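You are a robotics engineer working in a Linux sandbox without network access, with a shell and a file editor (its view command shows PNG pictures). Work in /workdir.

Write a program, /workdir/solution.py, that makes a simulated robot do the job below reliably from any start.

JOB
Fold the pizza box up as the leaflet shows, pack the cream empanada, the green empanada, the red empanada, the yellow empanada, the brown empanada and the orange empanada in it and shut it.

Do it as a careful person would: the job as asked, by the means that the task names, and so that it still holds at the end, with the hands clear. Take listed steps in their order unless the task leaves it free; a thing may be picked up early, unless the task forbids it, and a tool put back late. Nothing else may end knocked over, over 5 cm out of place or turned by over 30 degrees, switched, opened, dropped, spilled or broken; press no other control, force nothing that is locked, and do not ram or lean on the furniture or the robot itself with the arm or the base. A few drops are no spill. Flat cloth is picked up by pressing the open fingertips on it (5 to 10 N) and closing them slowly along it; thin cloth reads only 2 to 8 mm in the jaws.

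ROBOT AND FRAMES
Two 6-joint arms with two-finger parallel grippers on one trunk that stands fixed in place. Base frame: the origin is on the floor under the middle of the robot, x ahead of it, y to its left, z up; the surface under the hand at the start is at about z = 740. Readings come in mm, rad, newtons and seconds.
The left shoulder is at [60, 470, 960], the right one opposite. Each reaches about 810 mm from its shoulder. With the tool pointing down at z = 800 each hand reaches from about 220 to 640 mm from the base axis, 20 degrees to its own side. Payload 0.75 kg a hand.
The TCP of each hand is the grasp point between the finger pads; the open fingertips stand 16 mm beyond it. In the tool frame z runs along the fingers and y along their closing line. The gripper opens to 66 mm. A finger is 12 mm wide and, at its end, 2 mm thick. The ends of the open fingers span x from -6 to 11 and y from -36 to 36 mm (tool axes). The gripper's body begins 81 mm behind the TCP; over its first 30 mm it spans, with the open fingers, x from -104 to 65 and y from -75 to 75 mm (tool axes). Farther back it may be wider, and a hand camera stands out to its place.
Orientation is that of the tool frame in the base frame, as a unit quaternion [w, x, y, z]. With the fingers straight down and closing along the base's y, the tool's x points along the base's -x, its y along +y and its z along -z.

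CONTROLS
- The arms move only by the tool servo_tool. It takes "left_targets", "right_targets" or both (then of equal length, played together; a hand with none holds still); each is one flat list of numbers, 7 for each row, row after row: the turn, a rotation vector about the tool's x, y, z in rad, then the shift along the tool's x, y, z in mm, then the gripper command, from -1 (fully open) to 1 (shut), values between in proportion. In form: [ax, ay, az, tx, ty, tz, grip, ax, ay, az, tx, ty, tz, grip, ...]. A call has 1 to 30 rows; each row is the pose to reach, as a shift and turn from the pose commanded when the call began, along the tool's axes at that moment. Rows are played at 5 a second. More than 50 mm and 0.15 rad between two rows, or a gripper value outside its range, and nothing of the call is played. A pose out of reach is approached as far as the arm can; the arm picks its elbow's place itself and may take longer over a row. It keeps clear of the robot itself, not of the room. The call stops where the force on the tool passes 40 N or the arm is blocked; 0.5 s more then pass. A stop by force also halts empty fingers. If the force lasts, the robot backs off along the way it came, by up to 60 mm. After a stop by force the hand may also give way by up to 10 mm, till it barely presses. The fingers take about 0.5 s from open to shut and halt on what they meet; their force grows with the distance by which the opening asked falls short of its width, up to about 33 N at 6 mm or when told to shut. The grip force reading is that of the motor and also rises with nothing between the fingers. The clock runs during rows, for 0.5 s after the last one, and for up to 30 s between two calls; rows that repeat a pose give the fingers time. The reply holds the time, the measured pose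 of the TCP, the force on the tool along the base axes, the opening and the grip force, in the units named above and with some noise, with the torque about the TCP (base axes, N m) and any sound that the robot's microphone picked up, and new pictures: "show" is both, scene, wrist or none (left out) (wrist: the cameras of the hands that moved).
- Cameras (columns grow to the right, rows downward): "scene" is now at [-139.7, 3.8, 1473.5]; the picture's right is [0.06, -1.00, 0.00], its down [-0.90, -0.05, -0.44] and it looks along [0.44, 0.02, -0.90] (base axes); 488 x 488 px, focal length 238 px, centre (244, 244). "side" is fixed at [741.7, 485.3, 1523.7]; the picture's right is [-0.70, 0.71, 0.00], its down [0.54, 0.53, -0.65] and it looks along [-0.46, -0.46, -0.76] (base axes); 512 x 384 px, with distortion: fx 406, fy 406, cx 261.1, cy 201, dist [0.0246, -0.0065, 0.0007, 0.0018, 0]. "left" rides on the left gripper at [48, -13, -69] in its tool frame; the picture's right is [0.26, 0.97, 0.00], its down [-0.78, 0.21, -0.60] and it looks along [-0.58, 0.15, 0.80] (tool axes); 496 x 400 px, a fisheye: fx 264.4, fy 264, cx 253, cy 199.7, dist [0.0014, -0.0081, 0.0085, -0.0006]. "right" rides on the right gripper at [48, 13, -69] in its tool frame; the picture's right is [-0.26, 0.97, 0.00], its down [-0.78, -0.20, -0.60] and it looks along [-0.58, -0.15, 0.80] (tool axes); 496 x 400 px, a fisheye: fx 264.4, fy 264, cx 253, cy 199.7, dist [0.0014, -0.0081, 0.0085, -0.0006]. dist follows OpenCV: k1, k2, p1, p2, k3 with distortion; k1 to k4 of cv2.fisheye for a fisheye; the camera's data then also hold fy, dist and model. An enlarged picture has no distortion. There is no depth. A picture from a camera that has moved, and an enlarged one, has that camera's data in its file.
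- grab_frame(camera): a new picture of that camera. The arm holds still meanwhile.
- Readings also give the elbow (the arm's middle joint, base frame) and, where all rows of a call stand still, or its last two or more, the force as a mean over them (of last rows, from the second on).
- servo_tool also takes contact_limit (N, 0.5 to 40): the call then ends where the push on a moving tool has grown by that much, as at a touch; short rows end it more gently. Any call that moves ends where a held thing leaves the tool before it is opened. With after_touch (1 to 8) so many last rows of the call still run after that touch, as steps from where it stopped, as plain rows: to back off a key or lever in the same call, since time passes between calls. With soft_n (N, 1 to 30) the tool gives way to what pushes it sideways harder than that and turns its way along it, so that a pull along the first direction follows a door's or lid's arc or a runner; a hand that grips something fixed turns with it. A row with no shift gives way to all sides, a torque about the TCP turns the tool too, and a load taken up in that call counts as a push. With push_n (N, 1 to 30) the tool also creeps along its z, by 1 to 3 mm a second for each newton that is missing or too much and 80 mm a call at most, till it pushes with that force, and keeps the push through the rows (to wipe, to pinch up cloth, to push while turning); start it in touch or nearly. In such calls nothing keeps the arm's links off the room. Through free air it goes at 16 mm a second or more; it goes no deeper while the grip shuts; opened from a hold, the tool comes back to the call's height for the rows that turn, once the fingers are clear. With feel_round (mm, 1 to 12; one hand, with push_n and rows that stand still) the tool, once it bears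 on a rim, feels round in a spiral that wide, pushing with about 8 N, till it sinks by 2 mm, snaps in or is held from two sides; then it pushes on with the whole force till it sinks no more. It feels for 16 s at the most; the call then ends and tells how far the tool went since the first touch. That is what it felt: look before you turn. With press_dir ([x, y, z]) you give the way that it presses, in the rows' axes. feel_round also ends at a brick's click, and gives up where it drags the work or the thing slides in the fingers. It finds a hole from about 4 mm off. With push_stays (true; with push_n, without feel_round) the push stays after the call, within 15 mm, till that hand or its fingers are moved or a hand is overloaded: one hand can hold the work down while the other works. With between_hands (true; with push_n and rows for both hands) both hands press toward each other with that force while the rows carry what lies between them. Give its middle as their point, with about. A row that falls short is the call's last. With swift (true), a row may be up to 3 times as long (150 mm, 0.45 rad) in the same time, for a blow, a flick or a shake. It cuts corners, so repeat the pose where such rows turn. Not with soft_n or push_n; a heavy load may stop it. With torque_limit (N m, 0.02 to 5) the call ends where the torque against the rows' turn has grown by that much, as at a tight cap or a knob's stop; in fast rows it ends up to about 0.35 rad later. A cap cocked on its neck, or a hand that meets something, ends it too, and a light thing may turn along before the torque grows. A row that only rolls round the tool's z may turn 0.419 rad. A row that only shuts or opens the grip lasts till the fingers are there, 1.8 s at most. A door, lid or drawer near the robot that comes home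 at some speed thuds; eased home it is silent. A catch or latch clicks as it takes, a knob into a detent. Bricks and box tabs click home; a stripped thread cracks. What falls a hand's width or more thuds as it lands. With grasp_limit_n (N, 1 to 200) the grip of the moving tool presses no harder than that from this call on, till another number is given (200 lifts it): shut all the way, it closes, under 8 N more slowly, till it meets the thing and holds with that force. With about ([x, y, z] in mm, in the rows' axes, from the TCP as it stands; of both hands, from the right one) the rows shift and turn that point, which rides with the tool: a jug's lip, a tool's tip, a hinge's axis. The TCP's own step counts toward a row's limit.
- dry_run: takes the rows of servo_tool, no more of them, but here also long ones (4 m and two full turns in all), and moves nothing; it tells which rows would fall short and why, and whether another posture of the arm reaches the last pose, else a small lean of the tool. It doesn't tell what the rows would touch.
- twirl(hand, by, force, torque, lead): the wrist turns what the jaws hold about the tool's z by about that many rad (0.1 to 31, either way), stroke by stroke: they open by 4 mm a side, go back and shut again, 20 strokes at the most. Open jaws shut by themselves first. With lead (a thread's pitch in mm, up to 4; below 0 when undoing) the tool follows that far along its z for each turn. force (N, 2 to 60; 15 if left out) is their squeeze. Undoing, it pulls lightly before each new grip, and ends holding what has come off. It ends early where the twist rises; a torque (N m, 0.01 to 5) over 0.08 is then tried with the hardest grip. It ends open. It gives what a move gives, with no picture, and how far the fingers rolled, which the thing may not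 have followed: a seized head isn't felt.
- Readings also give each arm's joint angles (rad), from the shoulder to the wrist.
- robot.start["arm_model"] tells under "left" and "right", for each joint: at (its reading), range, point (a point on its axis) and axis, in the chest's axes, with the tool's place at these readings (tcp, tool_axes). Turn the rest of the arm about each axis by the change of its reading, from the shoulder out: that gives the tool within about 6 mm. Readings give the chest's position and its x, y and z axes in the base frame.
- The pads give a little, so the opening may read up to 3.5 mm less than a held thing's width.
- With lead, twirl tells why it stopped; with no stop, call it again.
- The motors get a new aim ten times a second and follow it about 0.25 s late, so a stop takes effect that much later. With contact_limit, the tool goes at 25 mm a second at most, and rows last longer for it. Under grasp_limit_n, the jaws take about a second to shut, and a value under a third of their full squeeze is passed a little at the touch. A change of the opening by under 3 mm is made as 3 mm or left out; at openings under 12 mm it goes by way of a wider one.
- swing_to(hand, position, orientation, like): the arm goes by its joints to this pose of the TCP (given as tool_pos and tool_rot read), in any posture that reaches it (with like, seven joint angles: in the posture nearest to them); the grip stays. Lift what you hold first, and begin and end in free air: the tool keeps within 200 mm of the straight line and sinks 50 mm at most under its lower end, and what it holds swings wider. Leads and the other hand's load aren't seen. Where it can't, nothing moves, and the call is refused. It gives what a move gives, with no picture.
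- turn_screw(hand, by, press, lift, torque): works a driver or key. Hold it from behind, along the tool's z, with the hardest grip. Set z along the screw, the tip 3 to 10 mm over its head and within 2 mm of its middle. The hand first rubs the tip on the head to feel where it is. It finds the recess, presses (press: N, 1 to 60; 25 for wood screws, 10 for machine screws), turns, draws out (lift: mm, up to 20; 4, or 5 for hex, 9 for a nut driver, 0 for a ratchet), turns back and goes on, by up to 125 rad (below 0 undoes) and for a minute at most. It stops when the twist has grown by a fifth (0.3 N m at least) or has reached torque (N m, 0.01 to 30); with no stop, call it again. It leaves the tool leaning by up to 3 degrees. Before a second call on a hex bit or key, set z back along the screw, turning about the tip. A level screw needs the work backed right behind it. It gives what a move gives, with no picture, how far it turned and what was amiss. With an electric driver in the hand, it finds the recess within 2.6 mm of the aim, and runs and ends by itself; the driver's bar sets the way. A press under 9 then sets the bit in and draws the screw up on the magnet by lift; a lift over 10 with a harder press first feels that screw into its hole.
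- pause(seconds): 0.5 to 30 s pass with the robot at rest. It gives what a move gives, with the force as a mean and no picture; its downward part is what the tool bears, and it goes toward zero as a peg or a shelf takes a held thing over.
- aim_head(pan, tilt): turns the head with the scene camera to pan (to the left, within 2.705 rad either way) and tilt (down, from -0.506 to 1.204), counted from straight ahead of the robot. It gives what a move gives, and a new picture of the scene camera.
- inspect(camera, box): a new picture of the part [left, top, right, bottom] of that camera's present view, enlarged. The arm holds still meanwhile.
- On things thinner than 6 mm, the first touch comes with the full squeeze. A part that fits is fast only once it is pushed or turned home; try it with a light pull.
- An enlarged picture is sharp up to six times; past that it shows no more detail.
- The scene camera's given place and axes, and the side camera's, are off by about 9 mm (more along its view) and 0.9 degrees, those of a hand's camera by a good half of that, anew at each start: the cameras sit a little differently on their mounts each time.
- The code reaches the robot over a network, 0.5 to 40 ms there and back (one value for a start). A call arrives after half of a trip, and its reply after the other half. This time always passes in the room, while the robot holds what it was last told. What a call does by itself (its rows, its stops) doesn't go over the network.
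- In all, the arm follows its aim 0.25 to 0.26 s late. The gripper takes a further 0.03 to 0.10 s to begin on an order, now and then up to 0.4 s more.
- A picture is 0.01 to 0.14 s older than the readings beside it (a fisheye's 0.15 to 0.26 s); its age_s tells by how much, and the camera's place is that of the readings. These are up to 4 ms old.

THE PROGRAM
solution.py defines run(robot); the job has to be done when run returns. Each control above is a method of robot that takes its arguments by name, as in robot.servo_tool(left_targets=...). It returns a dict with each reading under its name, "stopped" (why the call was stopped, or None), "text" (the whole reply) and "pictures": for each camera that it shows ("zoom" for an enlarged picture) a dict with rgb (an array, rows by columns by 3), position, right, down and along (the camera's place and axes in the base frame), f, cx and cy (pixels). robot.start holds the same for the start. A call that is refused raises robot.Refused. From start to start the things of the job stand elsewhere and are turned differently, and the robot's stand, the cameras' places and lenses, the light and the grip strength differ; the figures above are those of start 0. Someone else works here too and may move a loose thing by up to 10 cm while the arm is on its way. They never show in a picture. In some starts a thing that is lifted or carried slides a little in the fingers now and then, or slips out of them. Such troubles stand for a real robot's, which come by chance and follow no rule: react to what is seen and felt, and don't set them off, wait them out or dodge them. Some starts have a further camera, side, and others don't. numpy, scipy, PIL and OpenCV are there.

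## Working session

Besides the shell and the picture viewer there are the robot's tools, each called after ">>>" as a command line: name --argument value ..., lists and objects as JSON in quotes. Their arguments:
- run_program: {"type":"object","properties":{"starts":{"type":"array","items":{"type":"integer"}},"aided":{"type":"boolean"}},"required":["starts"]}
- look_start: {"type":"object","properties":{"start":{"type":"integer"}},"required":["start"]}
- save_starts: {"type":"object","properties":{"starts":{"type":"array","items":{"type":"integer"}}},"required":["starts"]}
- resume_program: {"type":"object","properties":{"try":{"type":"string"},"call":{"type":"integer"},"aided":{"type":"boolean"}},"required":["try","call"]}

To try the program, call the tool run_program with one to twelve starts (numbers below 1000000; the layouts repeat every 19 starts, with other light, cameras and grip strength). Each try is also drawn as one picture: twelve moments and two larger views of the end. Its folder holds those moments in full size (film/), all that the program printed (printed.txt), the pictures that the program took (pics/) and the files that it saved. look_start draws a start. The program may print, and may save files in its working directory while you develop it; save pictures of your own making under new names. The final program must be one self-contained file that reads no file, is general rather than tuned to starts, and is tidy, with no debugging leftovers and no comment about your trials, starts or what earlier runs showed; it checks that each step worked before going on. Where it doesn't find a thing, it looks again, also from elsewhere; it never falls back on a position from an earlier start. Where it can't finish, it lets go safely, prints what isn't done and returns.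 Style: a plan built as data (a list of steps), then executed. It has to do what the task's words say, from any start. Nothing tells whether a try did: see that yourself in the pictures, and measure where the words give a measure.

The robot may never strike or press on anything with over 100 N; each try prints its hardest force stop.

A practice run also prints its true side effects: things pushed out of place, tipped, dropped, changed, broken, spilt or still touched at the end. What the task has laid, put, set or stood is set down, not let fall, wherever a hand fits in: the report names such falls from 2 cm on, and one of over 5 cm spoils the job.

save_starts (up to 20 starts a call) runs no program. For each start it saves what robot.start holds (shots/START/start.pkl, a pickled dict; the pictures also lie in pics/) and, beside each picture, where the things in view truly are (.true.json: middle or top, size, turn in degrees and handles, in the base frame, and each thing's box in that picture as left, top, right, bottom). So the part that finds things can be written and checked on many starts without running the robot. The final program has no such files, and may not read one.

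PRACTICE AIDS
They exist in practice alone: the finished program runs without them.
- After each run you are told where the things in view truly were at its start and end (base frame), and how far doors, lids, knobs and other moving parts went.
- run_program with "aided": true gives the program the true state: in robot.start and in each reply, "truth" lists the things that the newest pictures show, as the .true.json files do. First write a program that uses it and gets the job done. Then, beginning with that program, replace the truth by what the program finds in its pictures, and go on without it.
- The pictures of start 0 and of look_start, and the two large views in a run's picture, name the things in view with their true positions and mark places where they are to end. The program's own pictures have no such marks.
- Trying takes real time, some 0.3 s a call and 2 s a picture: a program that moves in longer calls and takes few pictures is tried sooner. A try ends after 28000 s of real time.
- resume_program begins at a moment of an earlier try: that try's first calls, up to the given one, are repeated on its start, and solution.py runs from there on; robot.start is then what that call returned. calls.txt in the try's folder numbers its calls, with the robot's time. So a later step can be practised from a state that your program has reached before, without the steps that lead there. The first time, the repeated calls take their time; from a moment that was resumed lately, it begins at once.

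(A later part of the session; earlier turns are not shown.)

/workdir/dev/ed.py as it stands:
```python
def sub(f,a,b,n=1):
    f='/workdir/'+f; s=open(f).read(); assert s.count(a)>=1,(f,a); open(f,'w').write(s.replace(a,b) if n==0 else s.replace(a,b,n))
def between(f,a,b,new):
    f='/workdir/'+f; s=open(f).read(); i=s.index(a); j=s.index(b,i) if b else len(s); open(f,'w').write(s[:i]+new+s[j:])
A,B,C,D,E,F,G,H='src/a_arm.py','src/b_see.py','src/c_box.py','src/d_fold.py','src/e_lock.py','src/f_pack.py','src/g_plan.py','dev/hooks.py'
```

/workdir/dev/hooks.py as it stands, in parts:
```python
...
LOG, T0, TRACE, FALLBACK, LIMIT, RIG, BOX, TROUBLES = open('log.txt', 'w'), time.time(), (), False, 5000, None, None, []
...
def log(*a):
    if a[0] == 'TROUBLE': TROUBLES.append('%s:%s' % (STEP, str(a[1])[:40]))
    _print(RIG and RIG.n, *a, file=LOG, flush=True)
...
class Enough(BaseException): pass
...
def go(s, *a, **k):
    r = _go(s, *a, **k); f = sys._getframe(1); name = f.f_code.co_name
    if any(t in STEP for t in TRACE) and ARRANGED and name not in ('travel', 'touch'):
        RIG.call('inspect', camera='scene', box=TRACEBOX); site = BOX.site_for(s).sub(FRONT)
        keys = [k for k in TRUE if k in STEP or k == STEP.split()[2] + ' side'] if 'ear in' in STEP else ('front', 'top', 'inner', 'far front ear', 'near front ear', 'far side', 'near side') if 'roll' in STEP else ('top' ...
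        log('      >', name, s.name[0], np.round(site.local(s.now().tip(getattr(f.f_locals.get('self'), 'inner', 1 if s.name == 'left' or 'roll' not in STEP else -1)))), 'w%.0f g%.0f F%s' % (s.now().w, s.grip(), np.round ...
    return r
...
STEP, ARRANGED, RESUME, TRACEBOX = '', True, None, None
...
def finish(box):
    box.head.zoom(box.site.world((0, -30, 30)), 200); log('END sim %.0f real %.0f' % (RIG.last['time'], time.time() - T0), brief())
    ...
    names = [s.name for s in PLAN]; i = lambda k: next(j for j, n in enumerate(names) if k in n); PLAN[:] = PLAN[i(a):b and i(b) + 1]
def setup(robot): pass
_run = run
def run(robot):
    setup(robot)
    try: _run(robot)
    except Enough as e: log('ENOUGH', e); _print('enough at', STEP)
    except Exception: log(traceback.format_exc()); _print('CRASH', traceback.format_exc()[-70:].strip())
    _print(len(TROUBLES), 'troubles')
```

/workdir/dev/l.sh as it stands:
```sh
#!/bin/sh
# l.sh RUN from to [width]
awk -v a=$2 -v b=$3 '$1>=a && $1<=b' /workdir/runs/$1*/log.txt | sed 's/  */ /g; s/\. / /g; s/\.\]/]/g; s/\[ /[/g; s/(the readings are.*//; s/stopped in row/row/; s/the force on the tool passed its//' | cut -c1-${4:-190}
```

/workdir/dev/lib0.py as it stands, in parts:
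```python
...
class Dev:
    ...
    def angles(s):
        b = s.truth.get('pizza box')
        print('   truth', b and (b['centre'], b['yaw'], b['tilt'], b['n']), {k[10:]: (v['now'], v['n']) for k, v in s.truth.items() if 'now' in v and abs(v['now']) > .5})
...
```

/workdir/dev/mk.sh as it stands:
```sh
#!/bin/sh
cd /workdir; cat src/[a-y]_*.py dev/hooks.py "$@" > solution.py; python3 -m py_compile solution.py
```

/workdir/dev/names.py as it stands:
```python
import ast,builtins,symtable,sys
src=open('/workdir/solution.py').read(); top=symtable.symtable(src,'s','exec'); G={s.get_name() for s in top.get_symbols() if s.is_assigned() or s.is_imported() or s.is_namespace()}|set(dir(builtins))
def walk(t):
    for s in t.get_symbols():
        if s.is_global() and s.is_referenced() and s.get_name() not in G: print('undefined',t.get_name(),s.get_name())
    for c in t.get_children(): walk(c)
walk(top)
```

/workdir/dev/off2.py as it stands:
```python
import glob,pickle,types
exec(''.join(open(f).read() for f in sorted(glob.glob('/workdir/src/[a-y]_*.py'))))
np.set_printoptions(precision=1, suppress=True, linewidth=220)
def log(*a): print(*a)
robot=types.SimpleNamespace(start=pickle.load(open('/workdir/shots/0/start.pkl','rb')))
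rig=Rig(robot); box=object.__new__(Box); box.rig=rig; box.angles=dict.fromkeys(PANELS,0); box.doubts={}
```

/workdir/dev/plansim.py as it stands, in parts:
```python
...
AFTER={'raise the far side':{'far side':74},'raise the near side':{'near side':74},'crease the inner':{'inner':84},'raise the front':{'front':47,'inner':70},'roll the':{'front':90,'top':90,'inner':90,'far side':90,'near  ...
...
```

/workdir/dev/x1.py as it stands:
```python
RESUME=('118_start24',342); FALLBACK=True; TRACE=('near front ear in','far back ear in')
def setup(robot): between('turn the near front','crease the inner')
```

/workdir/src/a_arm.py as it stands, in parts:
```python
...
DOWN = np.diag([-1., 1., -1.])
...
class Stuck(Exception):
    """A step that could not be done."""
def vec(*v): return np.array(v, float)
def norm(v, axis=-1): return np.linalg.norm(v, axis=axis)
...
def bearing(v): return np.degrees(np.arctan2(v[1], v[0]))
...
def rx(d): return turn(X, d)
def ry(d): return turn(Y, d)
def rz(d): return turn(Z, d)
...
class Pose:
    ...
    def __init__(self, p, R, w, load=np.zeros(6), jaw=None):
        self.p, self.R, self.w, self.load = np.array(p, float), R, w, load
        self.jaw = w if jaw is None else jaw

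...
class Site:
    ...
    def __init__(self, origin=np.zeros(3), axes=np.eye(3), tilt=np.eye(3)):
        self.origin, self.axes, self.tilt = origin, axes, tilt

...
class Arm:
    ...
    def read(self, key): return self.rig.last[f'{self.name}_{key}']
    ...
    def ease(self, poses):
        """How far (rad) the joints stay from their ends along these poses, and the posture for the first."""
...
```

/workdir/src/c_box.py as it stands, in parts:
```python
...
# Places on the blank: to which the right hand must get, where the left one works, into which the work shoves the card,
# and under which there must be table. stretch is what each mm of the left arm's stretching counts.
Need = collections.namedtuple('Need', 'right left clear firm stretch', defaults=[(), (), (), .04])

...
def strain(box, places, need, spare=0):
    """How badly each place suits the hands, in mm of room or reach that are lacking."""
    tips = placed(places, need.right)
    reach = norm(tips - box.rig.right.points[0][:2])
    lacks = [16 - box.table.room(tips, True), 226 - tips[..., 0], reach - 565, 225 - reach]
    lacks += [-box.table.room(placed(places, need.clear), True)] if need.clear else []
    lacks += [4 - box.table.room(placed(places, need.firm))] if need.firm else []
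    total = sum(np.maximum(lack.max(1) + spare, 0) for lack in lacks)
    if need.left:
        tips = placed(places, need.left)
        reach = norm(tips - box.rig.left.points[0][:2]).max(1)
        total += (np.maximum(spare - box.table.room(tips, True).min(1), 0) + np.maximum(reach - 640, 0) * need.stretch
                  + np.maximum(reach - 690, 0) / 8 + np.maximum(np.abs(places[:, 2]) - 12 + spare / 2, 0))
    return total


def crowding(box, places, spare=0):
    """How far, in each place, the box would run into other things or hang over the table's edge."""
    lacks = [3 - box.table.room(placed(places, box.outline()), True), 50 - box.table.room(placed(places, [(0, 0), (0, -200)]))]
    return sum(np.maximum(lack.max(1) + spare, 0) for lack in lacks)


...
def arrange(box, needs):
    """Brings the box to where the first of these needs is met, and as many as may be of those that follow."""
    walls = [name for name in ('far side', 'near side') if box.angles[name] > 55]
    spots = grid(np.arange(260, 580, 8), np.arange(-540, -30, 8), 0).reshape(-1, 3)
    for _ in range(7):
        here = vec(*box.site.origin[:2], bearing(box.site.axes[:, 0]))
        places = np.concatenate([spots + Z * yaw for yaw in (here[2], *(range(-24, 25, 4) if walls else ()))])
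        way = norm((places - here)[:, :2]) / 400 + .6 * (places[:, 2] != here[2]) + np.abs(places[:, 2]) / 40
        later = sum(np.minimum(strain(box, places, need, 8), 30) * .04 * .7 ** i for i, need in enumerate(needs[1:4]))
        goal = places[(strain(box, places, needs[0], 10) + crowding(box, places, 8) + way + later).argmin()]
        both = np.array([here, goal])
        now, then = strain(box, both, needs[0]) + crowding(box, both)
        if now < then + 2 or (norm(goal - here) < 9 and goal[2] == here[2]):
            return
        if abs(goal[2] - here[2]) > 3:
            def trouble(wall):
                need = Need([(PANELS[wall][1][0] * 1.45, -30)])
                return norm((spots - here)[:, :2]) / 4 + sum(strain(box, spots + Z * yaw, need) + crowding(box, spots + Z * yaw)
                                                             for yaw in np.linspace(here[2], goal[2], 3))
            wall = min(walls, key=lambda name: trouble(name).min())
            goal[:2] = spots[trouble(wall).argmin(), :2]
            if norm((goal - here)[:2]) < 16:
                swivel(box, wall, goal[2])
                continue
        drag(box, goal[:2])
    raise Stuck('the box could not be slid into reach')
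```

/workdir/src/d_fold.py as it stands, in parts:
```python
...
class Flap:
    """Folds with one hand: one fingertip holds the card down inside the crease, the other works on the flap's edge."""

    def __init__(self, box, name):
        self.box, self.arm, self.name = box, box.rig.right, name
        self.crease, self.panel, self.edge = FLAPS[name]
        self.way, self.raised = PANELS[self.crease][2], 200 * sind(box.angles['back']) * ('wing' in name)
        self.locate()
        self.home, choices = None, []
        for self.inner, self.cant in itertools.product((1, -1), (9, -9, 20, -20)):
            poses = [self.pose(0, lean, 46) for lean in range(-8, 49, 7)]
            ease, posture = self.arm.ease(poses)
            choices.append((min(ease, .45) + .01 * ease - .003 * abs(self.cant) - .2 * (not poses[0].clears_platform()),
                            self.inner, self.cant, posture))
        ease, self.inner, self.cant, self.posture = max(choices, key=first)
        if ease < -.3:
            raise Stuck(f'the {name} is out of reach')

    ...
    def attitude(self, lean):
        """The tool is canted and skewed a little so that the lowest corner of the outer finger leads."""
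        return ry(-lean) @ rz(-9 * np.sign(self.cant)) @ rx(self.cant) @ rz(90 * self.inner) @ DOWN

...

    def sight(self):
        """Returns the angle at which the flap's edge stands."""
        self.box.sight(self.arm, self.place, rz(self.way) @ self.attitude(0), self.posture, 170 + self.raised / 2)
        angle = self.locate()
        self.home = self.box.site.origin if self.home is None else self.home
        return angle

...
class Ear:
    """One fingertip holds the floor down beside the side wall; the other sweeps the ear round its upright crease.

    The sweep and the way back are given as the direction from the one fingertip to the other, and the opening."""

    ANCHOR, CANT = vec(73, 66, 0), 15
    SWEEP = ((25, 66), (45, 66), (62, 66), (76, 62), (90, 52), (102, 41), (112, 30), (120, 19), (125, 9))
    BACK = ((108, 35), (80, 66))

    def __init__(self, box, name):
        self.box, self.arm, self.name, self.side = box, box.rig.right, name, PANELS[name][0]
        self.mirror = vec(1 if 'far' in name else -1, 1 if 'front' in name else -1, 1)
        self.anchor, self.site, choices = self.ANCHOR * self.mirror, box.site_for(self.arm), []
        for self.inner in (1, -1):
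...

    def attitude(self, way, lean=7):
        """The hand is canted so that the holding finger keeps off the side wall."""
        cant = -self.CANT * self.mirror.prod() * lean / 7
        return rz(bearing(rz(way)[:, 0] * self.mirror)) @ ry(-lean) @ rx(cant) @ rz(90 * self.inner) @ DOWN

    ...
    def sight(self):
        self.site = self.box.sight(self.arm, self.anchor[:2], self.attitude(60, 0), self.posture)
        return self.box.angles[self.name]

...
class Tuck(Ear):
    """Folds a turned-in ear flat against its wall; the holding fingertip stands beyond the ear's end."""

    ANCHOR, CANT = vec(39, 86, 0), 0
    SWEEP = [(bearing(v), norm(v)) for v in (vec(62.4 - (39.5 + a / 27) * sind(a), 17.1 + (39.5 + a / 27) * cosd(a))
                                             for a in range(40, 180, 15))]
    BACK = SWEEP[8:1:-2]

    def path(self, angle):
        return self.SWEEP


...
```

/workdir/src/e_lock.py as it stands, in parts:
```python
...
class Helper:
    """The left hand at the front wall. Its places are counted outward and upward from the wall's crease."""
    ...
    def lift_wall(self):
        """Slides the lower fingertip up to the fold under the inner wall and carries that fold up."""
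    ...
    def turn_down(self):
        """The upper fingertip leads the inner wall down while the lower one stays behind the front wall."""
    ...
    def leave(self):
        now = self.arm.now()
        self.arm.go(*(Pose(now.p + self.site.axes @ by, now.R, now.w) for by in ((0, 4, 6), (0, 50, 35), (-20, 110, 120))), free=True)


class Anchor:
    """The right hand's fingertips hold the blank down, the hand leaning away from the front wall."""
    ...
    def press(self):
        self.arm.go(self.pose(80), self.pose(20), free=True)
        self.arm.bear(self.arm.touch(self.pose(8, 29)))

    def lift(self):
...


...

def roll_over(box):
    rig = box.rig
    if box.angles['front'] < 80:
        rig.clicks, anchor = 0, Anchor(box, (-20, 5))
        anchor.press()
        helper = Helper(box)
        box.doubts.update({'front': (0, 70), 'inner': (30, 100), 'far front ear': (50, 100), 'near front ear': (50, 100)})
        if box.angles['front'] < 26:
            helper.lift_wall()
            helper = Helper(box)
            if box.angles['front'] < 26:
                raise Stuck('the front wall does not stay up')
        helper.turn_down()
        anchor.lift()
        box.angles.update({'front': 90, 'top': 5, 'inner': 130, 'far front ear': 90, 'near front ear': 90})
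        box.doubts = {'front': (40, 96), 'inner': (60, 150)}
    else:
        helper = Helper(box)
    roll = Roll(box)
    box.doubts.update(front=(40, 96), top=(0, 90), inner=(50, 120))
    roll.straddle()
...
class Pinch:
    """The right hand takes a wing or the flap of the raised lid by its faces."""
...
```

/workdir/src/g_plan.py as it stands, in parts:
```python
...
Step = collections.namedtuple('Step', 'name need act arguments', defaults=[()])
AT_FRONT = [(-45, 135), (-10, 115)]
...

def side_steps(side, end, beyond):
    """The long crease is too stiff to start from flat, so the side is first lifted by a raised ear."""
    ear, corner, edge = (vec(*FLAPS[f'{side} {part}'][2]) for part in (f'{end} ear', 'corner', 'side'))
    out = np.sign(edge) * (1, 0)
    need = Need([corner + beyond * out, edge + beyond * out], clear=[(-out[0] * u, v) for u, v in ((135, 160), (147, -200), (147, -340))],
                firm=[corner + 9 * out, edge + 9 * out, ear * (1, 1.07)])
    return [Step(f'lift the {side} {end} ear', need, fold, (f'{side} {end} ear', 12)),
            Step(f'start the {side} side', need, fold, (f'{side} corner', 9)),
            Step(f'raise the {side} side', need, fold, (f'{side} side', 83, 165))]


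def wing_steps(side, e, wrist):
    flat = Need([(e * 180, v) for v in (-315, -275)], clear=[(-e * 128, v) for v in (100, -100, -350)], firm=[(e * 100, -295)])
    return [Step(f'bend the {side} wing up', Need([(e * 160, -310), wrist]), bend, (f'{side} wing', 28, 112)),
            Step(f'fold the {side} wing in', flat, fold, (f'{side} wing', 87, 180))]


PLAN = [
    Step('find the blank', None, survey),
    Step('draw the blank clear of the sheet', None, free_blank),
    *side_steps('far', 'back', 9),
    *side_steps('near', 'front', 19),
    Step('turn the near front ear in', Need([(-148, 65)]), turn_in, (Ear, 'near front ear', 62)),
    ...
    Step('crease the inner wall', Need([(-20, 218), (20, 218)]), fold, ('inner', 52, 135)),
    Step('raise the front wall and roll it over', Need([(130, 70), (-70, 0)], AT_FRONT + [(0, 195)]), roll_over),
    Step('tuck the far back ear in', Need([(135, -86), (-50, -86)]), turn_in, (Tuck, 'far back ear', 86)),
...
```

```bash
cd /workdir; cat > tmp/e.py <<'E'
exec(open('dev/ed.py').read())
between(D,"    ANCHOR, CANT = vec(73, 66, 0), 15","    def __init__(self, box, name):\n        self.box, self.arm, self.name, self.side","""    ANCHOR, CANTS = vec(83, 69, 0), (-13, 14)
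    SWEEP = ((28, 66), (50, 66), (70, 66), (85, 60), (100, 50), (110, 39), (119, 28), (124, 18), (126, 9))
    BACK = ((115, 35), (92, 66))

""")
between(D,"    def attitude(self, way, lean=7):","    def sight(self):\n        self.site = self.box.sight(self.arm, self.anchor",'''    def attitude(self, way, slant=1):
        """At first the sweeping finger's tip leads, lest the side wall be tipped in; at last the holding finger keeps off that wall."""
        cant = -np.interp(way, (85, 120), self.CANTS) * self.mirror.prod()
        return rz(bearing(rz(way)[:, 0] * self.mirror)) @ ry(-6 * slant) @ rx(cant * slant) @ rz(90 * self.inner) @ DOWN

    def pose(self, way, w, press=0, z=0):
        R = self.attitude(way)
        return self.site.pose(self.anchor + Z * (z + 6 * abs(R[2, 0])), R, w, self.inner, (0, 0, -press))

''')
sub(D,"ANCHOR, CANT = vec(39, 86, 0), 0","ANCHOR, CANTS = vec(39, 86, 0), (0, 0)")
E
python3 tmp/e.py; sh dev/mk.sh dev/x1.py; python3 dev/names.py; sh dev/l.sh 118_start35 213 285 100 | grep -v -E "look|measure"
```

```text
213 far side flatten to 164 d40 w17/13 g11 F6,33 => 78 [366 -255 -48 t0] fs=81 ffe=-10 fbe=-4
213 TROUBLE the far side does not stay up
213 STEP raise the far side 1 sim 289 real 436 [366 -255 -48 t0] fs=81 ffe=-10 fbe=-4
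216 track 0.65 [361 -257] -48 err [-5.4 -1.6] -0.2
220 track 0.64 [361 -256] -48 err [-5.2 -1.3] -0.2
230 track 0.15 WEAK [361 -256] -48 err [-65.2 198.7] -0.2
233 track 0.16 WEAK [361 -256] -48 err [-65.2 198.7] -0.2
235 track 0.68 [419 -458] -48 err [-7 -2.6] -0.0
238 track 0.67 [419 -457] -48 err [-7 -2.5] -0.1
247 track 0.65 [420 -454] 24 err [-6.3 -1.6] -1.0
250 track 0.63 [420 -454] 24 err [-6.5 -1.6] -1.0
260 track 0.18 WEAK [420 -454] 24 err [141.5 56.4] -1.0
263 track 0.18 WEAK [420 -454] 24 err [141.5 56.4] -1.0
265 track 0.63 [271 -511] 24 err [-6.9 -0.9] -0.7
265 arranged [271.1 -510.9 24.3] strain 0.0 crowd 0.0
268 track 0.63 [272 -510] 24 err [-6.4 -0.3] -0.9
276 ! right hand out of reach, approached as far as the arm can: row 6 (row 6: the arm can't take th
278 ! row 6 (right hand):  limit at 47 N 
282 track 0.65 [261 -518] 24 err [-7.3 -1.7] -0.3
284 far side flatten to 165 d45 w58/58 g0 F5,11 => 78 [268 -516 24 t0] fs=81 ffe=-10 fbe=-4
```

>>> resume_program --try "118_start24" --call 342 --aided true

```text
start 24: the program ran to its end; ended at 814 s after 236 calls; force stops 1, the hardest at 45 N; side effects: none; picture: runs/122_start24/film.png
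truly, at the start (base frame, mm): pizza box middle [477.0, -319.0, 741.0], turned 142.0 degrees; empanada middle [405.0, 211.0, 754.0], turned -143.0 degrees; pizza box inside top [476.0, -320.0, 743.0], turned 142.0 degrees; empanada middle [487.0, 265.0, 754.0], turned -153.0 degrees; empanada middle [447.0, 145.0, 754.0], turned -150.0 degrees; empanada middle [530.0, 199.0, 754.0], turned -140.0 degrees; empanada middle [490.0, 80.0, 754.0], turned -142.0 degrees; empanada middle [572.0, 134.0, 754.0], turned -151.0 degrees; baking sheet middle [488.0, 174.0, 744.0], turned -147.0 degrees; pizza box right side middle [378.0, -241.0, 741.0], turned to 0.0 degrees (shut 90.0, open 0.0); pizza box right front ear middle [459.0, -137.0, 741.0], turned to 0.0 degrees (shut 90.0, open 0.0); pizza box right back ear middle [298.0, -344.0, 741.0], turned to 0.0 degrees (shut 90.0, open 0.0); pizza box front wall middle [557.0, -215.0, 741.0], turned to -0.0 degrees (shut 90.0, open 0.0); pizza box wall top middle [574.0, -194.0, 741.0], turned to 0.0 degrees (shut 90.0, open 0.0); pizza box inner wall middle [591.0, -172.0, 741.0], turned to 0.0 degrees (shut 90.0, open 0.0); pizza box back wall middle [397.0, -422.0, 741.0], turned to -0.0 degrees (shut 90.0, open 0.0)
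truly, at the end (base frame, mm): pizza box middle [355.0, -527.0, 742.0], turned -161.0 degrees; empanada middle [405.0, 211.0, 754.0], turned -143.0 degrees; pizza box inside top [356.0, -529.0, 743.0], turned -161.0 degrees; empanada middle [487.0, 265.0, 754.0], turned -153.0 degrees; empanada middle [447.0, 145.0, 754.0], turned -150.0 degrees; empanada middle [530.0, 199.0, 754.0], turned -140.0 degrees; empanada middle [490.0, 80.0, 754.0], turned -142.0 degrees; empanada middle [572.0, 134.0, 754.0], turned -151.0 degrees; pizza box right back ear middle [316.0, -658.0, 769.0], turned to 73.8 degrees (shut 90.0, open 0.0); pizza box right side middle [256.0, -561.0, 765.0], turned to 82.7 degrees (shut 90.0, open 0.0); pizza box back wall middle [397.0, -651.0, 741.0], turned to -0.0 degrees (shut 90.0, open 0.0); pizza box left back ear middle [466.0, -609.0, 768.0], turned to 70.1 degrees (shut 90.0, open 0.0); pizza box right front ear middle [248.0, -447.0, 769.0], turned to 75.5 degrees (shut 90.0, open 0.0); pizza box left side middle [454.0, -494.0, 765.0], turned to 82.9 degrees (shut 90.0, open 0.0); pizza box right lid wing middle [328.0, -810.0, 742.0], turned to 0.0 degrees (shut 90.0, open 0.0); pizza box lid middle [437.0, -770.0, 741.0], turned to 0.0 degrees (shut 90.0, open 0.0)
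truly, parts that move: pizza box right side turns from 90 (shut) to 0 (open) degrees: 0 at the start, 0 to 86 on the way, 82.7 at the end; pizza box right front ear turns from 90 (shut) to 0 (open) degrees: 0 at the start, -9.6 to 148.8 on the way, 75.5 at the end; pizza box right back ear turns from 90 (shut) to 0 (open) degrees: 0 at the start, -13.8 to 145.9 on the way, 73.8 at the end; pizza box front wall turns from 90 (shut) to 0 (open) degrees: -0 at the start, -0.1 to 0.2 on the way, 0 at the end; pizza box wall top turns from 90 (shut) to 0 (open) degrees: 0 at the start, 0 to 14.7 on the way, 0.4 at the end; pizza box inner wall turns from 90 (shut) to 0 (open) degrees: 0 at the start, 0 to 129.7 on the way, 75.3 at the end; pizza box back wall turns from 90 (shut) to 0 (open) degrees: -0 at the start, -0 to -0 on the way, -0 at the end; pizza box left side turns from 90 (shut) to 0 (open) degrees: 86.6 at the start, 82.1 to 87 on the way, 82.9 at the end
0 troubles
```

```bash
cd /workdir; sh dev/l.sh 122 0 999 140 | grep -v -E "track|look|measure" | sed 's/ t0//' | head -44
```

```text
342 STEP turn the near front ear in sim 492 real 0 [417 -262 -11] fs=87 ns=85 ffe=-16 nfe=-10 fbe=-14 nbe=-14
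355 arranged [369.6 -243.4 -10.1] strain 0.0 crowd 0.0
361 > sweep r [-85 -38 71] w66 g0 F[-0 1 2] [375 -243 -11] ns=85 nfe=-10 
365 > sweep r [-83 -37 11] w66 g0 F[0 1 2] [375 -243 -11] ns=85 nfe=-10 
367 > sweep r [-86 -42 -2] w66 g0 F[-4 -6 22] [375 -243 -11] ns=85 nfe=-10 
369 > sweep r [-85 -43 -2] w66 g0 F[-2 -6 26] [375 -243 -11] ns=85 nfe=-10 
371 > sweep r [-83 -44 -1] w66 g0 F[-4 -7 29] [375 -243 -11] ns=85 nfe=25 
373 > sweep r [-82 -45 -2] w51 g1 F[-4 -5 27] [375 -243 -11] ns=84 nfe=91 
375 > sweep r [-82 -42 -0] w27 g0 F[1 2 25] [375 -243 -11] ns=84 nfe=125 
377 > sweep r [-81 -41 -0] w8 g22 F[0 2 16] [375 -243 -11] ns=84 nfe=149 
379 > sweep r [-80 -39 78] w66 g0 F[0 -1 -2] [374 -244 -11] ns=82 nfe=76 
385 near front ear land 26-10 29-11 27-9 25-7 16+10 => 75
385 STEP turn the near back ear in sim 539 real 76 [374 -244 -11] fs=87 ns=82 ffe=-16 nfe=76 fbe=-14 nbe=-14
430 arranged [365.7 -508.5 19.9] strain 0.0 crowd 0.0
452 near back ear land 23-8 16-18 24-13 22-14 8+13 => 75
452 STEP turn the far back ear in sim 641 real 237 [365 -507 18] fs=87 ns=83 ffe=-16 nfe=76 fbe=-14 nbe=74
452 arranged [363.6 -507.2 19.1] strain 0.0 crowd 0.0
459 > sweep r [89 -177 76] w66 g0 F[-3 -0 1] [365 -507 18] fs=87 fbe=-14 
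463 > sweep r [82 -173 7] w66 g0 F[1 -1 1] [365 -507 18] fs=87 fbe=-14 
465 > sweep r [81 -173 1] w66 g0 F[0 3 19] [365 -507 18] fs=87 fbe=-14 
467 > sweep r [78 -172 1] w66 g0 F[-6 0 26] [365 -507 18] fs=87 fbe=-14 
469 > sweep r [77 -169 1] w66 g0 F[-6 1 23] [365 -507 18] fs=84 fbe=27 
471 > sweep r [75 -165 -0] w49 g1 F[1 0 13] [365 -507 18] fs=84 fbe=87 
473 > sweep r [71 -167 0] w28 g0 F[6 -3 11] [363 -508 18] fs=84 fbe=115 
475 > sweep r [65 -169 -0] w9 g0 F[-5 0 24] [359 -510 17] fs=84 fbe=138 
477 > sweep r [67 -168 79] w66 g0 F[-0 -0 -2] [358 -508 18] fs=84 fbe=70 
481 far back ear land 26-8 23-8 13+8 11+9 24-11 => 72
481 STEP turn the far front ear in sim 671 real 291 [358 -508 18] fs=84 ns=83 ffe=-16 nfe=76 fbe=70 nbe=74
481 arranged [356.9 -508.2 18.7] strain 0.0 crowd 0.0
501 far front ear land 25-9 23-9 12+9 11+9 24-11 => 68
501 STEP crease the inner wall sim 703 real 344 [357 -513 18] fs=83 ns=83 ffe=69 nfe=76 fbe=70 nbe=74
501 arranged [355.7 -513.3 18.8] strain 0.0 crowd 0.0
526 ! row 2 (right hand):  limit at 45 N 
531 inner c -0.8:1.08 w65 g11 F-1,21 |4 w-1 g12 F10,24 |10 w-1 g12 F13,30 |19 w-1 g13 F12,28 |30 w-1 g10 F13,32 |44 w-1 g10 F12,36 => 22 [36
557 inner c -1.5:1.05 w63 g6 F2,8 |4 w-10 g12 F8,20 |10 w-13 g13 F9,23 |19 w-12 g12 F12,30 |30 w-9 g10 F12,32 |44 w-19 g0 F7,15 => 50 [357 -
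575 inner flatten to 135 d27 w18/19 g0 F 6,12 6,22 7,22 8,25 9,23 => 76 [355 -527 19] fs=83 ns=83 inner=75 ffe=69 nfe=76 fbe=70' nbe=74
578 END sim 814 real 521 [355 -527 19] fs=83 ns=83 inner=75 ffe=69 nfe=76 fbe=70 nbe=74
```

```bash
cd /workdir; cat dev/plansim.py; sed -n '/^class Table/,$p' src/b_see.py
```

```text
exec(open('/workdir/dev/off2.py').read())
import sys
src=open('/workdir/dev/hooks.py').read(); exec(src[src.index('def _back'):src.index('STEP, ARRANGED, RESUME')])
def load(n):
    for run in sorted(glob.glob('/workdir/runs/1[1-9]*_start*'))[::-1]:
        if int(run.split('start')[-1])%19!=n: continue
        fs=sorted(glob.glob(run+'/state_*.pkl'),key=lambda f:int(f.split('_')[-1][:-4]))
        if not fs or not fs[0].endswith('_2.pkl'): continue
        for f in fs[:3]:
            st=_back(pickle.load(open(f,'rb'))[3])
            if st.get('table'): return st
def drag(box,to): box.site=Site(vec(*to,743),box.site.axes); OUT.append('d')
def swivel(box,wall,yaw): box.site=Site(box.site.origin,rz(yaw)); OUT.append('s')
AFTER={'raise the far side':{'far side':74},'raise the near side':{'near side':74},'crease the inner':{'inner':84},'raise the front':{'front':47,'inner':70},'roll the':{'front':90,'top':90,'inner':90,'far side':90,'near side':90},'bend the back':{'back':14},'far wing':{'far wing':90},'near wing':{'near wing':90},'the flap':{'flap':55},'raise the back':{'back':33,'lid':10}}
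for e in ('near front','near back','far front','far back'): AFTER['turn the '+e]={e+' ear':75}
for n in range(19):
    st=load(n)
    if not st: print(n,'none'); continue
    vars(box).update(st); box.angles=dict.fromkeys(PANELS,0); T=box.table
    P=grid(np.arange(0,1000,5),np.arange(-1200,700,5),0); part=(T.maps[0]>0)|(P[...,0]<T.NEAR_STRIP)|(P[...,1]<T.RIGHT_STRIP)
    T.maps[1]=5*(distance_transform_edt(part)-distance_transform_edt(~part))
    cov=-T.room(np.array([box.site.world((u,207,0)) for u in range(-96,97,12)]),True).min()
    line='%2d cov %3.0f '%(n,cov); moves=0
    for i,s in enumerate(PLAN):
        if s.need:
            OUT=[]
            try: arrange(box,[l.need for l in PLAN[i:] if l.need])
            except Stuck: OUT.append('STUCK')
            here=vec(*box.site.origin[:2],bearing(box.site.axes[:,0]))[None]; a,b=strain(box,here,s.need._replace(stretch=0))[0],crowding(box,here)[0]; moves+=len(OUT)
            L=norm(placed(here,AT_FRONT)-(60,470)).max()
            if OUT or a+b>3 or s.need.left: line+=' %s:%s(%d,%d,%d)%s%s'%(''.join(w[0] for w in s.name.split() if w!='the'),''.join(OUT),*here[0],'!%d/%d'%(a,b) if a+b>3 else '','L%d'%L if s.need.left else '')
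        for k,v in AFTER.items():
            if k in s.name: box.angles.update(v)
    print(line,'moves',moves)
class Table:
    """A map of the bare table top."""

    CORNER, CELL, NEAR_STRIP, RIGHT_STRIP = vec(0, -1200), 5, 290, -620

    def __init__(self, view, known):
        places = grid(np.arange(0, 1000, self.CELL), np.arange(-1200, 700, self.CELL), TABLE)
        tones, on_card = view.sample(blurred(view.tones, .7) + 9, places), norm(places - known) < 90
        light, red, yellow = np.moveaxis(tones - np.median(tones[on_card], 0), -1, 0)
        wood = (light > -.3) & (np.abs(red - .3 * yellow + .04) < .1) & (np.abs(yellow) < .2)
        parts = cv2.connectedComponents(cv2.morphologyEx(cv2.medianBlur(wood.astype(np.uint8), 5), cv2.MORPH_OPEN, disc(21)))[1]
        bare = (cv2.dilate((parts == np.bincount(parts[on_card]).argmax()).astype(np.uint8), disc(5)) > 0) & (wood | (parts > 0))
        self.maps = [self.CELL * (distance_transform_edt(part) - distance_transform_edt(~part))
                     for part in (bare, bare | (places[..., 0] < self.NEAR_STRIP) | (places[..., 1] < self.RIGHT_STRIP))]

    def room(self, points, overhang=False):
        """How far these points are from other things and from the table's edges, but for the near and the right one if they may overhang."""
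        return map_coordinates(self.maps[overhang], np.moveaxis((points[..., :2] - self.CORNER) / self.CELL, -1, 0), order=1, mode='nearest')
```

```bash
cd /workdir; cat > tmp/e.py <<'E'
exec(open('dev/ed.py').read())
sub(C,"""stretch is what each mm of the left arm's stretching counts.
Need = collections.namedtuple('Need', 'right left clear firm stretch', defaults=[(), (), (), .04])""","""stretch is what each mm of the left arm's stretching counts, and nearest is how
# close to its shoulder the right hand can work.
Need = collections.namedtuple('Need', 'right left clear firm stretch nearest', defaults=[(), (), (), .08, 240])""")
sub(C,"225 - reach]","need.nearest - reach]")
between(C,"        way = norm((places - here)","        both = np.array","""        way = norm((places - here)[:, :2]) / 120 + (places[:, 2] != here[2]) + np.abs(places[:, 2]) / 20
        later = sum(np.minimum(strain(box, places, need, 4), 30) * .05 * .7 ** i for i, need in enumerate(needs[1:4]))
        lack = sum(weight * (strain(box, places, needs[0], spare) + crowding(box, places, spare)) for spare, weight in ((0, .7), (8, .2)))
        goal = places[(lack + way + later).argmin()]
""")
sub(C,"if now < then + 2 or","if now < then + 3 or")
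sub(G,"def side_steps(side, end, beyond):","def side_steps(side, end, beyond, nearest):")
sub(G,"ear * (1, 1.07)])","ear * (1, 1.07)], nearest=nearest)")
sub(G,"'back', 9)","'back', 9, 440)"); sub(G,"'front', 19)","'front', 19, 240)")
sub(G,"firm=[(e * 100, -295)])","firm=[(e * 100, -295)],\n                nearest=350 + 110 * e)")
sub(G,"(f'{side} side', 83, 165)","(f'{side} side', 82, 165)")
P='dev/plansim.py'
sub(P,"AFTER={'raise the far side':{'far side':74},'raise the near side':{'near side':74},'crease the inner':{'inner':84},'raise the front':{'front':47,'inner':70},'roll the':","AFTER={'raise the far side':{'far side':85},'raise the near side':{'near side':85},'crease the inner':{'inner':70},'roll it':")
sub(P,"    line='%2d cov %3.0f '%(n,cov); moves=0","    line='%2d '%n; moves=0\n    if cov>0: box.site=box.site.sub((0,-cov-35,0))")
between(P,"            if OUT or a+b>3","        for k,v in AFTER","""            e=1
            try:
                if s.act is fold: f=Flap(box,s.arguments[0]); e=f.arm.ease([f.pose(30*(l>0),l,46) for l in range(-8,45,7)])[0]
                if s.act is turn_in: f=s.arguments[0](box,s.arguments[1]); e=f.arm.ease([f.pose(*t) for t in f.SWEEP])[0]
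                if s.act is bend: e=Pinch(box,s.arguments[0]).ease+.1
            except Stuck: e=-9
            nm=''.join(w[0] for w in s.name.split() if w!='the')[:5]
            if a+b>6 or e<.12 or 'roll' in s.name or 'STUCK' in OUT or 'slide' in s.name: line+=' %s:%s(%d,%d,%d)%s%s%s'%(nm,''.join(OUT),*here[0],'!%d/%d'%(a,b) if a+b>6 else '','L%d'%L if s.need.left else '','e%.2f'%e if e<.12 else '')
""")
E
python3 tmp/e.py; time python3 dev/plansim.py
```

```text
 0  lnfe:d(396,-116,-8)e0.11 sns:(396,-116,-8)e0.09 rfwar:(324,-220,-8)L635 sbts:(364,-52,0)L502 moves 7
 1  rfwar:d(364,-212,0)L638 sbts:(364,-52,0)L502 moves 6
 2  rfwar:d(356,-220,3)L639 sbts:d(356,-132,3)L562 moves 5
 3  rfwar:(372,-220,9)L643 sbts:d(372,-44,0)L500 moves 7
 4  rfwar:d(364,-212,-1)L639 sbts:(388,-36,-1)L505 moves 5
 5  rfwar:d(364,-212,0)L638 sbts:sd(332,-60,8)L484 moves 7
 6  rfwar:d(364,-212,0)L638 sbts:sd(324,-140,8)L551 moves 9
 7  rfwar:d(364,-212,0)L638 sbts:sd(324,-84,8)L501 moves 9
 8  rfwar:sd(348,-348,0)!8/0L755 bbwu:d(372,-284,0)!6/0L706 sbts:dsd(356,-284,-8)!19/0L706 moves 13
 9  rfwar:d(364,-212,0)L638 sbts:d(372,-44,0)L500 moves 7
10  rfwar:d(364,-212,0)L638 sbts:sd(340,-124,4)L546 moves 9
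11  rfwar:(340,-220,-2)L637 sbts:(364,-52,0)L502 moves 6
12  rfwar:d(364,-212,0)L638 sbts:sd(316,-68,12)!10/1L481 moves 7
13  rfwar:d(308,-236,0)L637 sbts:sd(324,-100,12)!2/16L514 moves 14
14  rfwar:sd(316,-284,0)L684 sbts:(332,-228,0)!12/0L639 moves 8
15  rfwar:(364,-244,-5)L672 sbts:sd(340,-60,4)L491 moves 7
16  rfwar:d(364,-212,0)L638 sbts:sd(332,-132,4)L550 moves 8
17 none
18 none
real	3m1.248s
user	2m45.743s
sys	0m14.656s
```

```bash
cd /workdir; cat > tmp/e.py <<'E'
exec(open('dev/ed.py').read())
between(E,"def roll_over(box):","        helper.turn_down()","""def raise_front(box):
    if box.angles['front'] < 26:
        anchor = Anchor(box, (0, 10))
        anchor.press()
        helper = Helper(box)
        box.doubts.update({'front': (0, 70), 'inner': (30, 100), 'far front ear': (50, 100), 'near front ear': (50, 100)})
        helper.lift_wall()
        helper.leave()
        anchor.lift()
        box.sight(box.rig.right, (0, 60), DOWN)
    if box.angles['front'] < 26:
        raise Stuck('the front wall does not stay up')


def roll_over(box):
    rig = box.rig
    if box.angles['front'] < 80:
        rig.clicks, anchor = 0, Anchor(box, (-30, 0))
        anchor.press()
        helper = Helper(box)
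        box.doubts.update({'front': (20, 70), 'inner': (30, 100), 'far front ear': (50, 100), 'near front ear': (50, 100)})
""")
sub(G,"""    Step('raise the front wall and roll it over', Need([(130, 70), (-70, 0)], AT_FRONT + [(0, 195)]), roll_over),""","""    Step('raise the front wall', Need([(70, 10), (-70, 10)], [(-20, 195), (20, 195), (0, 150)]), raise_front),
    Step('roll the front wall over', Need([(130, 70), (-70, 0)], AT_FRONT), roll_over),""")
sub(H,"if 'roll' in STEP","if 'front wall' in STEP",0); sub(H,"'roll' not in STEP","'front wall' not in STEP")
sub(H,"def setup(robot): pass","""def setup(robot): pass
def once():
    act = PLAN[-1].act
    def just_once(box, *a):
        try: act(box, *a)
        except Stuck as e: log('TROUBLE', e); finish(box); raise Enough('once')
    PLAN[-1] = PLAN[-1]._replace(act=just_once); PLAN.append(Step('the end now', None, lambda box: None))""")
sub('dev/plansim.py',"'roll it':","'raise the front':{'front':40},'roll the':")
E
python3 tmp/e.py; cat > dev/x1.py <<'E'
RESUME=('122_start24',501); FALLBACK=True; TRACE=('front wall',)
def setup(robot): between('crease the inner','roll the'); once()
E
cat > dev/k.sh <<'E'
#!/bin/sh
# k.sh RUN from to : compact trace
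sh /workdir/dev/l.sh $1 $2 $3 170 | grep -v -E "track|look [a-z]* 0\...? \[|> press r|> bear r" | sed 's/ t0//; s/front=/f/; s/top=/t/; s/inner=/i/; s/ ffe=/ e/; s/ nfe=/,/; s/ fs=/ s/; s/ ns=/,/; s/ > / /'
E
sh dev/mk.sh dev/x1.py; python3 dev/names.py
```

```text
(no output)
```

>>> resume_program --try "122_start24" --call 501 --aided true

```text
start 24: the program ran to its end; ended at 1200 s after 374 calls; force stops 0; side effects: pz box inner is still touched; picture: runs/123_start24/film.png
truly, at the start (base frame, mm): pizza box middle [477.0, -319.0, 741.0], turned 142.0 degrees; empanada middle [405.0, 211.0, 754.0], turned -143.0 degrees; pizza box inside top [476.0, -320.0, 743.0], turned 142.0 degrees; empanada middle [487.0, 265.0, 754.0], turned -153.0 degrees; empanada middle [447.0, 145.0, 754.0], turned -150.0 degrees; empanada middle [530.0, 199.0, 754.0], turned -140.0 degrees; empanada middle [490.0, 80.0, 754.0], turned -142.0 degrees; empanada middle [572.0, 134.0, 754.0], turned -151.0 degrees; baking sheet middle [488.0, 174.0, 744.0], turned -147.0 degrees; pizza box right side middle [378.0, -241.0, 741.0], turned to 0.0 degrees (shut 90.0, open 0.0); pizza box right front ear middle [459.0, -137.0, 741.0], turned to 0.0 degrees (shut 90.0, open 0.0); pizza box right back ear middle [298.0, -344.0, 741.0], turned to 0.0 degrees (shut 90.0, open 0.0); pizza box front wall middle [557.0, -215.0, 741.0], turned to -0.0 degrees (shut 90.0, open 0.0); pizza box wall top middle [574.0, -194.0, 741.0], turned to 0.0 degrees (shut 90.0, open 0.0); pizza box inner wall middle [591.0, -172.0, 741.0], turned to 0.0 degrees (shut 90.0, open 0.0); pizza box back wall middle [397.0, -422.0, 741.0], turned to -0.0 degrees (shut 90.0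, open 0.0)
truly, at the end (base frame, mm): pizza box middle [320.0, -251.0, 742.0], turned 179.0 degrees; empanada middle [405.0, 211.0, 754.0], turned -143.0 degrees; pizza box inside top [320.0, -253.0, 743.0], turned 179.0 degrees; empanada middle [487.0, 265.0, 754.0], turned -153.0 degrees; empanada middle [447.0, 145.0, 754.0], turned -150.0 degrees; empanada middle [530.0, 199.0, 754.0], turned -140.0 degrees; empanada middle [490.0, 80.0, 754.0], turned -142.0 degrees; empanada middle [572.0, 134.0, 754.0], turned -151.0 degrees; pizza box inner wall middle [324.0, -79.0, 767.0], turned to 59.5 degrees (shut 90.0, open 0.0); pizza box wall top middle [324.0, -93.0, 745.0], turned to 0.0 degrees (shut 90.0, open 0.0); pizza box front wall middle [323.0, -120.0, 743.0], turned to 4.3 degrees (shut 90.0, open 0.0); pizza box right front ear middle [246.0, -138.0, 769.0], turned to 75.7 degrees (shut 90.0, open 0.0); pizza box left front ear middle [407.0, -131.0, 769.0], turned to 49.9 degrees (shut 90.0, open 0.0); pizza box right side middle [215.0, -248.0, 766.0], turned to 82.8 degrees (shut 90.0, open 0.0); pizza box left side middle [426.0, -254.0, 765.0], turned to 79.0 degrees (shut 90.0, open 0.0); pizza box right back ear middle [238.0, -360.0, 769.0], turned to 73.5 degrees (shut 90.0, open 0.0)
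truly, parts that move: pizza box right side turns from 90 (shut) to 0 (open) degrees: 0 at the start, 0 to 86 on the way, 82.8 at the end; pizza box right front ear turns from 90 (shut) to 0 (open) degrees: 0 at the start, -9.6 to 148.8 on the way, 75.7 at the end; pizza box right back ear turns from 90 (shut) to 0 (open) degrees: 0 at the start, -13.8 to 145.9 on the way, 73.5 at the end; pizza box front wall turns from 90 (shut) to 0 (open) degrees: -0 at the start, -0.2 to 83 on the way, 4.3 at the end; pizza box wall top turns from 90 (shut) to 0 (open) degrees: 0 at the start, -1.6 to 15.1 on the way, 0 at the end; pizza box inner wall turns from 90 (shut) to 0 (open) degrees: 0 at the start, 0 to 123 on the way, 59.5 at the end; pizza box back wall turns from 90 (shut) to 0 (open) degrees: -0 at the start, -0.1 to 0.1 on the way, 0 at the end; pizza box left side turns from 90 (shut) to 0 (open) degrees: 86.6 at the start, 77.1 to 87 on the way, 79 at the end
enough at roll the front wall over
2 troubles
```

```bash
cd /workdir; sh dev/k.sh 123 560 999 | cut -c1-120
```

```text
574 measure inner 71/69
574 inner flatten to 135 d19 w12/13 g0 F 4,15 7,18 7,17 7,21 8,22 => 71 [353 -528 18] s83,83 t3 i69 e69,75 fbe=70' nbe=7
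574 STEP raise the front wall sim 809 real 430 [353 -528 18] s83,83 t3 i69 e69,75 fbe=70 nbe=74
603 arranged [315.9 -270 1.4] strain 0.1 crowd 0.0
626 lift_wall l [-2 74 15] w66 g0 F[-2 5 1] [322 -269 1] t3 i69 e69,75 s84,83 
628 lift_wall l [-3 50 1] w66 g0 F[-6 24 8] [322 -270 1] f4 t3 i69 e69,75 s84,83 
630 lift_wall l [-2 45 15] w66 g0 F[1 11 -3] [322 -273 0] f19 t3 i69 e69,75 s84,83 
632 lift_wall l [-2 18 44] w66 g0 F[-4 11 1] [322 -273 0] f64 t3 i69 e82,83 s77,79 
634 lift_wall l [-2 86 64] w66 g0 F[3 -5 -2] [322 -273 0] f28 t3 i69 e69,76 s77,79 
636 leave l [-23 195 186] w66 g0 F[2 -4 0] [322 -273 0] f28 t3' i69' e69,76 s77,79 
638 lift r [3 -100 12] w7 g0 F[2 0 -2] [322 -272 0] f28 t3' i69' e69,76 s77,79 
640 lift r [4 -100 103] w7 g0 F[-0 -0 -2] [322 -272 0] f28 t3' i69 e69,76 s77,79 
644 measure front 24/28 inner 77/69 ffe 65/69 nfe 74/76
644 TROUBLE the front wall does not stay up
644 STEP raise the front wall 1 sim 899 real 562 [322 -272 0] s77,79 f28 t3 i69 e69,76 fbe=70 nbe=74
710 arranged [334.8 -70.2 7.7] strain 0.0 crowd 10.5
735 lift_wall l [-2 77 10] w66 g0 F[-2 2 4] [339 -74 7] f16 t5 i101 e69,76 s83,82 
737 lift_wall l [-11 33 5] w66 g0 F[-1 2 2] [339 -74 7] f28 t2 i71 e73,78 s83,82 
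739 lift_wall l [-14 29 28] w66 g0 F[0 0 -5] [339 -74 7] f44 t2 i70 e76,77 s79,80 
741 lift_wall l [-9 14 46] w66 g0 F[-6 8 3] [339 -74 7] f70 t2 i70 e84,84 s78,79 
743 lift_wall l [-3 87 66] w66 g0 F[1 -3 -1] [339 -74 7] f32 t2 i70 e69,76 s78,79 
745 leave l [-25 197 186] w66 g0 F[2 -1 -1] [339 -74 7] f32 t2' i70' e69,76 s78,79 
747 lift r [2 -96 12] w7 g0 F[2 3 -2] [339 -74 7] f32 t2' i70 e69,76 s78,79 
749 lift r [4 -95 101] w7 g0 F[1 1 -2] [339 -74 7] f32 t2 i70 e69,76 s78,79 
753 measure front 47/32 BAD inner 72/70 ffe 62/69 nfe 75/76
753 STEP roll the front wall over sim 1045 real 767 [339 -74 7] s78,79 f32 t2 i70 e69,76 fbe=70 nbe=74
795 arranged [329.7 -200.5 4.9] strain 0.0 crowd 13.4
818 stand_wall l [-44 70 21] w66 g0 F[-0 2 3] [338 -199 4] f25 t2 i70 e70',76 s83,79 
820 stand_wall l [-43 2 30] w66 g0 F[0 9 1] [338 -199 4] f83 t2 i69 e88,88 s83',78 
822 turn_down l [-43 9 24] w53 g21 F[-8 18 17] [338 -200 4] f65 i102 e84,83 s83',78 
824 turn_down l [-43 7 20] w54 g23 F[-6 12 25] [338 -200 4] f67 i103 e87,84 s83',79 
826 lift r [-28 -107 12] w6 g0 F[2 1 -3] [337 -202 2] f65 i103 e86,84 s80,80 
828 lift r [-26 -107 101] w6 g0 F[0 -0 -2] [337 -202 2] f65 i104 e85,84 s80,80 
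832 measure front 62/64 inner 104/105
834 straddle r [62 -36 31] w57 g1 F[-0 1 7] [316 -207 -6 t23] f54 t6 i107 e83,83 s84,84 
836 pinch r [63 -12 29] w33 g20 F[-9 -6 21] [316 -209 -6 t24] f50 t7 i108 e82,82 s84,84 
838 ! left hand out of reach, approached as far as the arm can: row 9 (row 9: joint 6 at its end (1 is at the shoulder);
839 over_ridge l [-48 -12 68] w0 g16 F[-2 2 2] [336 -194 5 t58] f58 t7 i101 e82,84 s81,83 STOP
840 ! left hand out of reach, approached as far as the arm can: row 5 (row 5: joint 6 at its end (1 is at the shoulder);
841 over_ridge l [-45 -14 67] w0 g17 F[-2 2 2] [336 -192 5 t59] f59 t7 i101 e82,84 s81,83 STOP
842 ! left hand out of reach, approached as far as the arm can: row 6 (row 6: joint 6 at its end (1 is at the shoulder);
843 bear l [-49 -8 43] w0 g16 F[0 -1 7] [336 -191 5 t60] f60 t7 i100 e83,84 s81,83 STOP
845 ease r [63 -5 17] w17 g7 F[-1 1 4] [336 -190 5 t60] f60 t6 i101 e83,84 s81,83 
847 pinch r [62 -8 11] w2 g23 F[-5 -5 2] [329 -263 0 t1] i90 e30,76 s79,83 
850 seat r [63 -4 11] w2 g23 F[-4 -3 7] [331 -259 0] i93 e30,76 s79,83 
851 ! left hand out of reach, approached as far as the arm can: row 5 (row 5: joint 6 at its end (1 is at the shoulder);
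852 bear l [-47 -8 45] w0 g16 F[-0 1 12] [331 -259 0] i93 e30,76 s79,83 STOP
854 ease r [63 -16 5] w15 g0 F[-2 -3 2] [331 -259 0] i93 e32,76 s79,83 
856 pinch r [63 -9 11] w2 g24 F[-4 -5 1] [327 -262 -2] i90 e29,76 s79,83 
859 seat r [63 -6 11] w2 g23 F[-4 -2 6] [325 -258 -2] i95 e30,76 s79,83 
860 ! left hand out of reach, approached as far as the arm can: row 6 (row 6: joint 6 at its end (1 is at the shoulder);
861 bear l [-48 -8 44] w0 g16 F[-0 2 15] [325 -258 -2] i95 e29,76 s79,83 STOP
863 ease r [62 -19 6] w17 g0 F[-4 -2 0] [325 -258 -2] i95 e33,76 s79,83 
865 ease r [60 -34 -0] w34 g0 F[2 4 3] [325 -258 -2] i95 e43,76 s79,83 
867 let_go r [60 -76 124] w66 g0 F[0 1 -2] [324 -259 -2] i95 e50,76 s79,83 
868 ! left hand out of reach, approached as far as the arm can: row 3 (row 3: joint 6 at its end (1 is at the shoulder);
869 leave l [-53 30 46] w0 g17 F[1 -4 -3] [320 -251 -1] f4 i60 e50,76 s79,83 STOP
874 measure front 41/4 BAD
874 TROUBLE the front wall has not locked
875 END sim 1199 real 1018 [320 -251 -1] s79,83 f4 i60 e50,76 fbe=70' nbe=74
875 ENOUGH once
```

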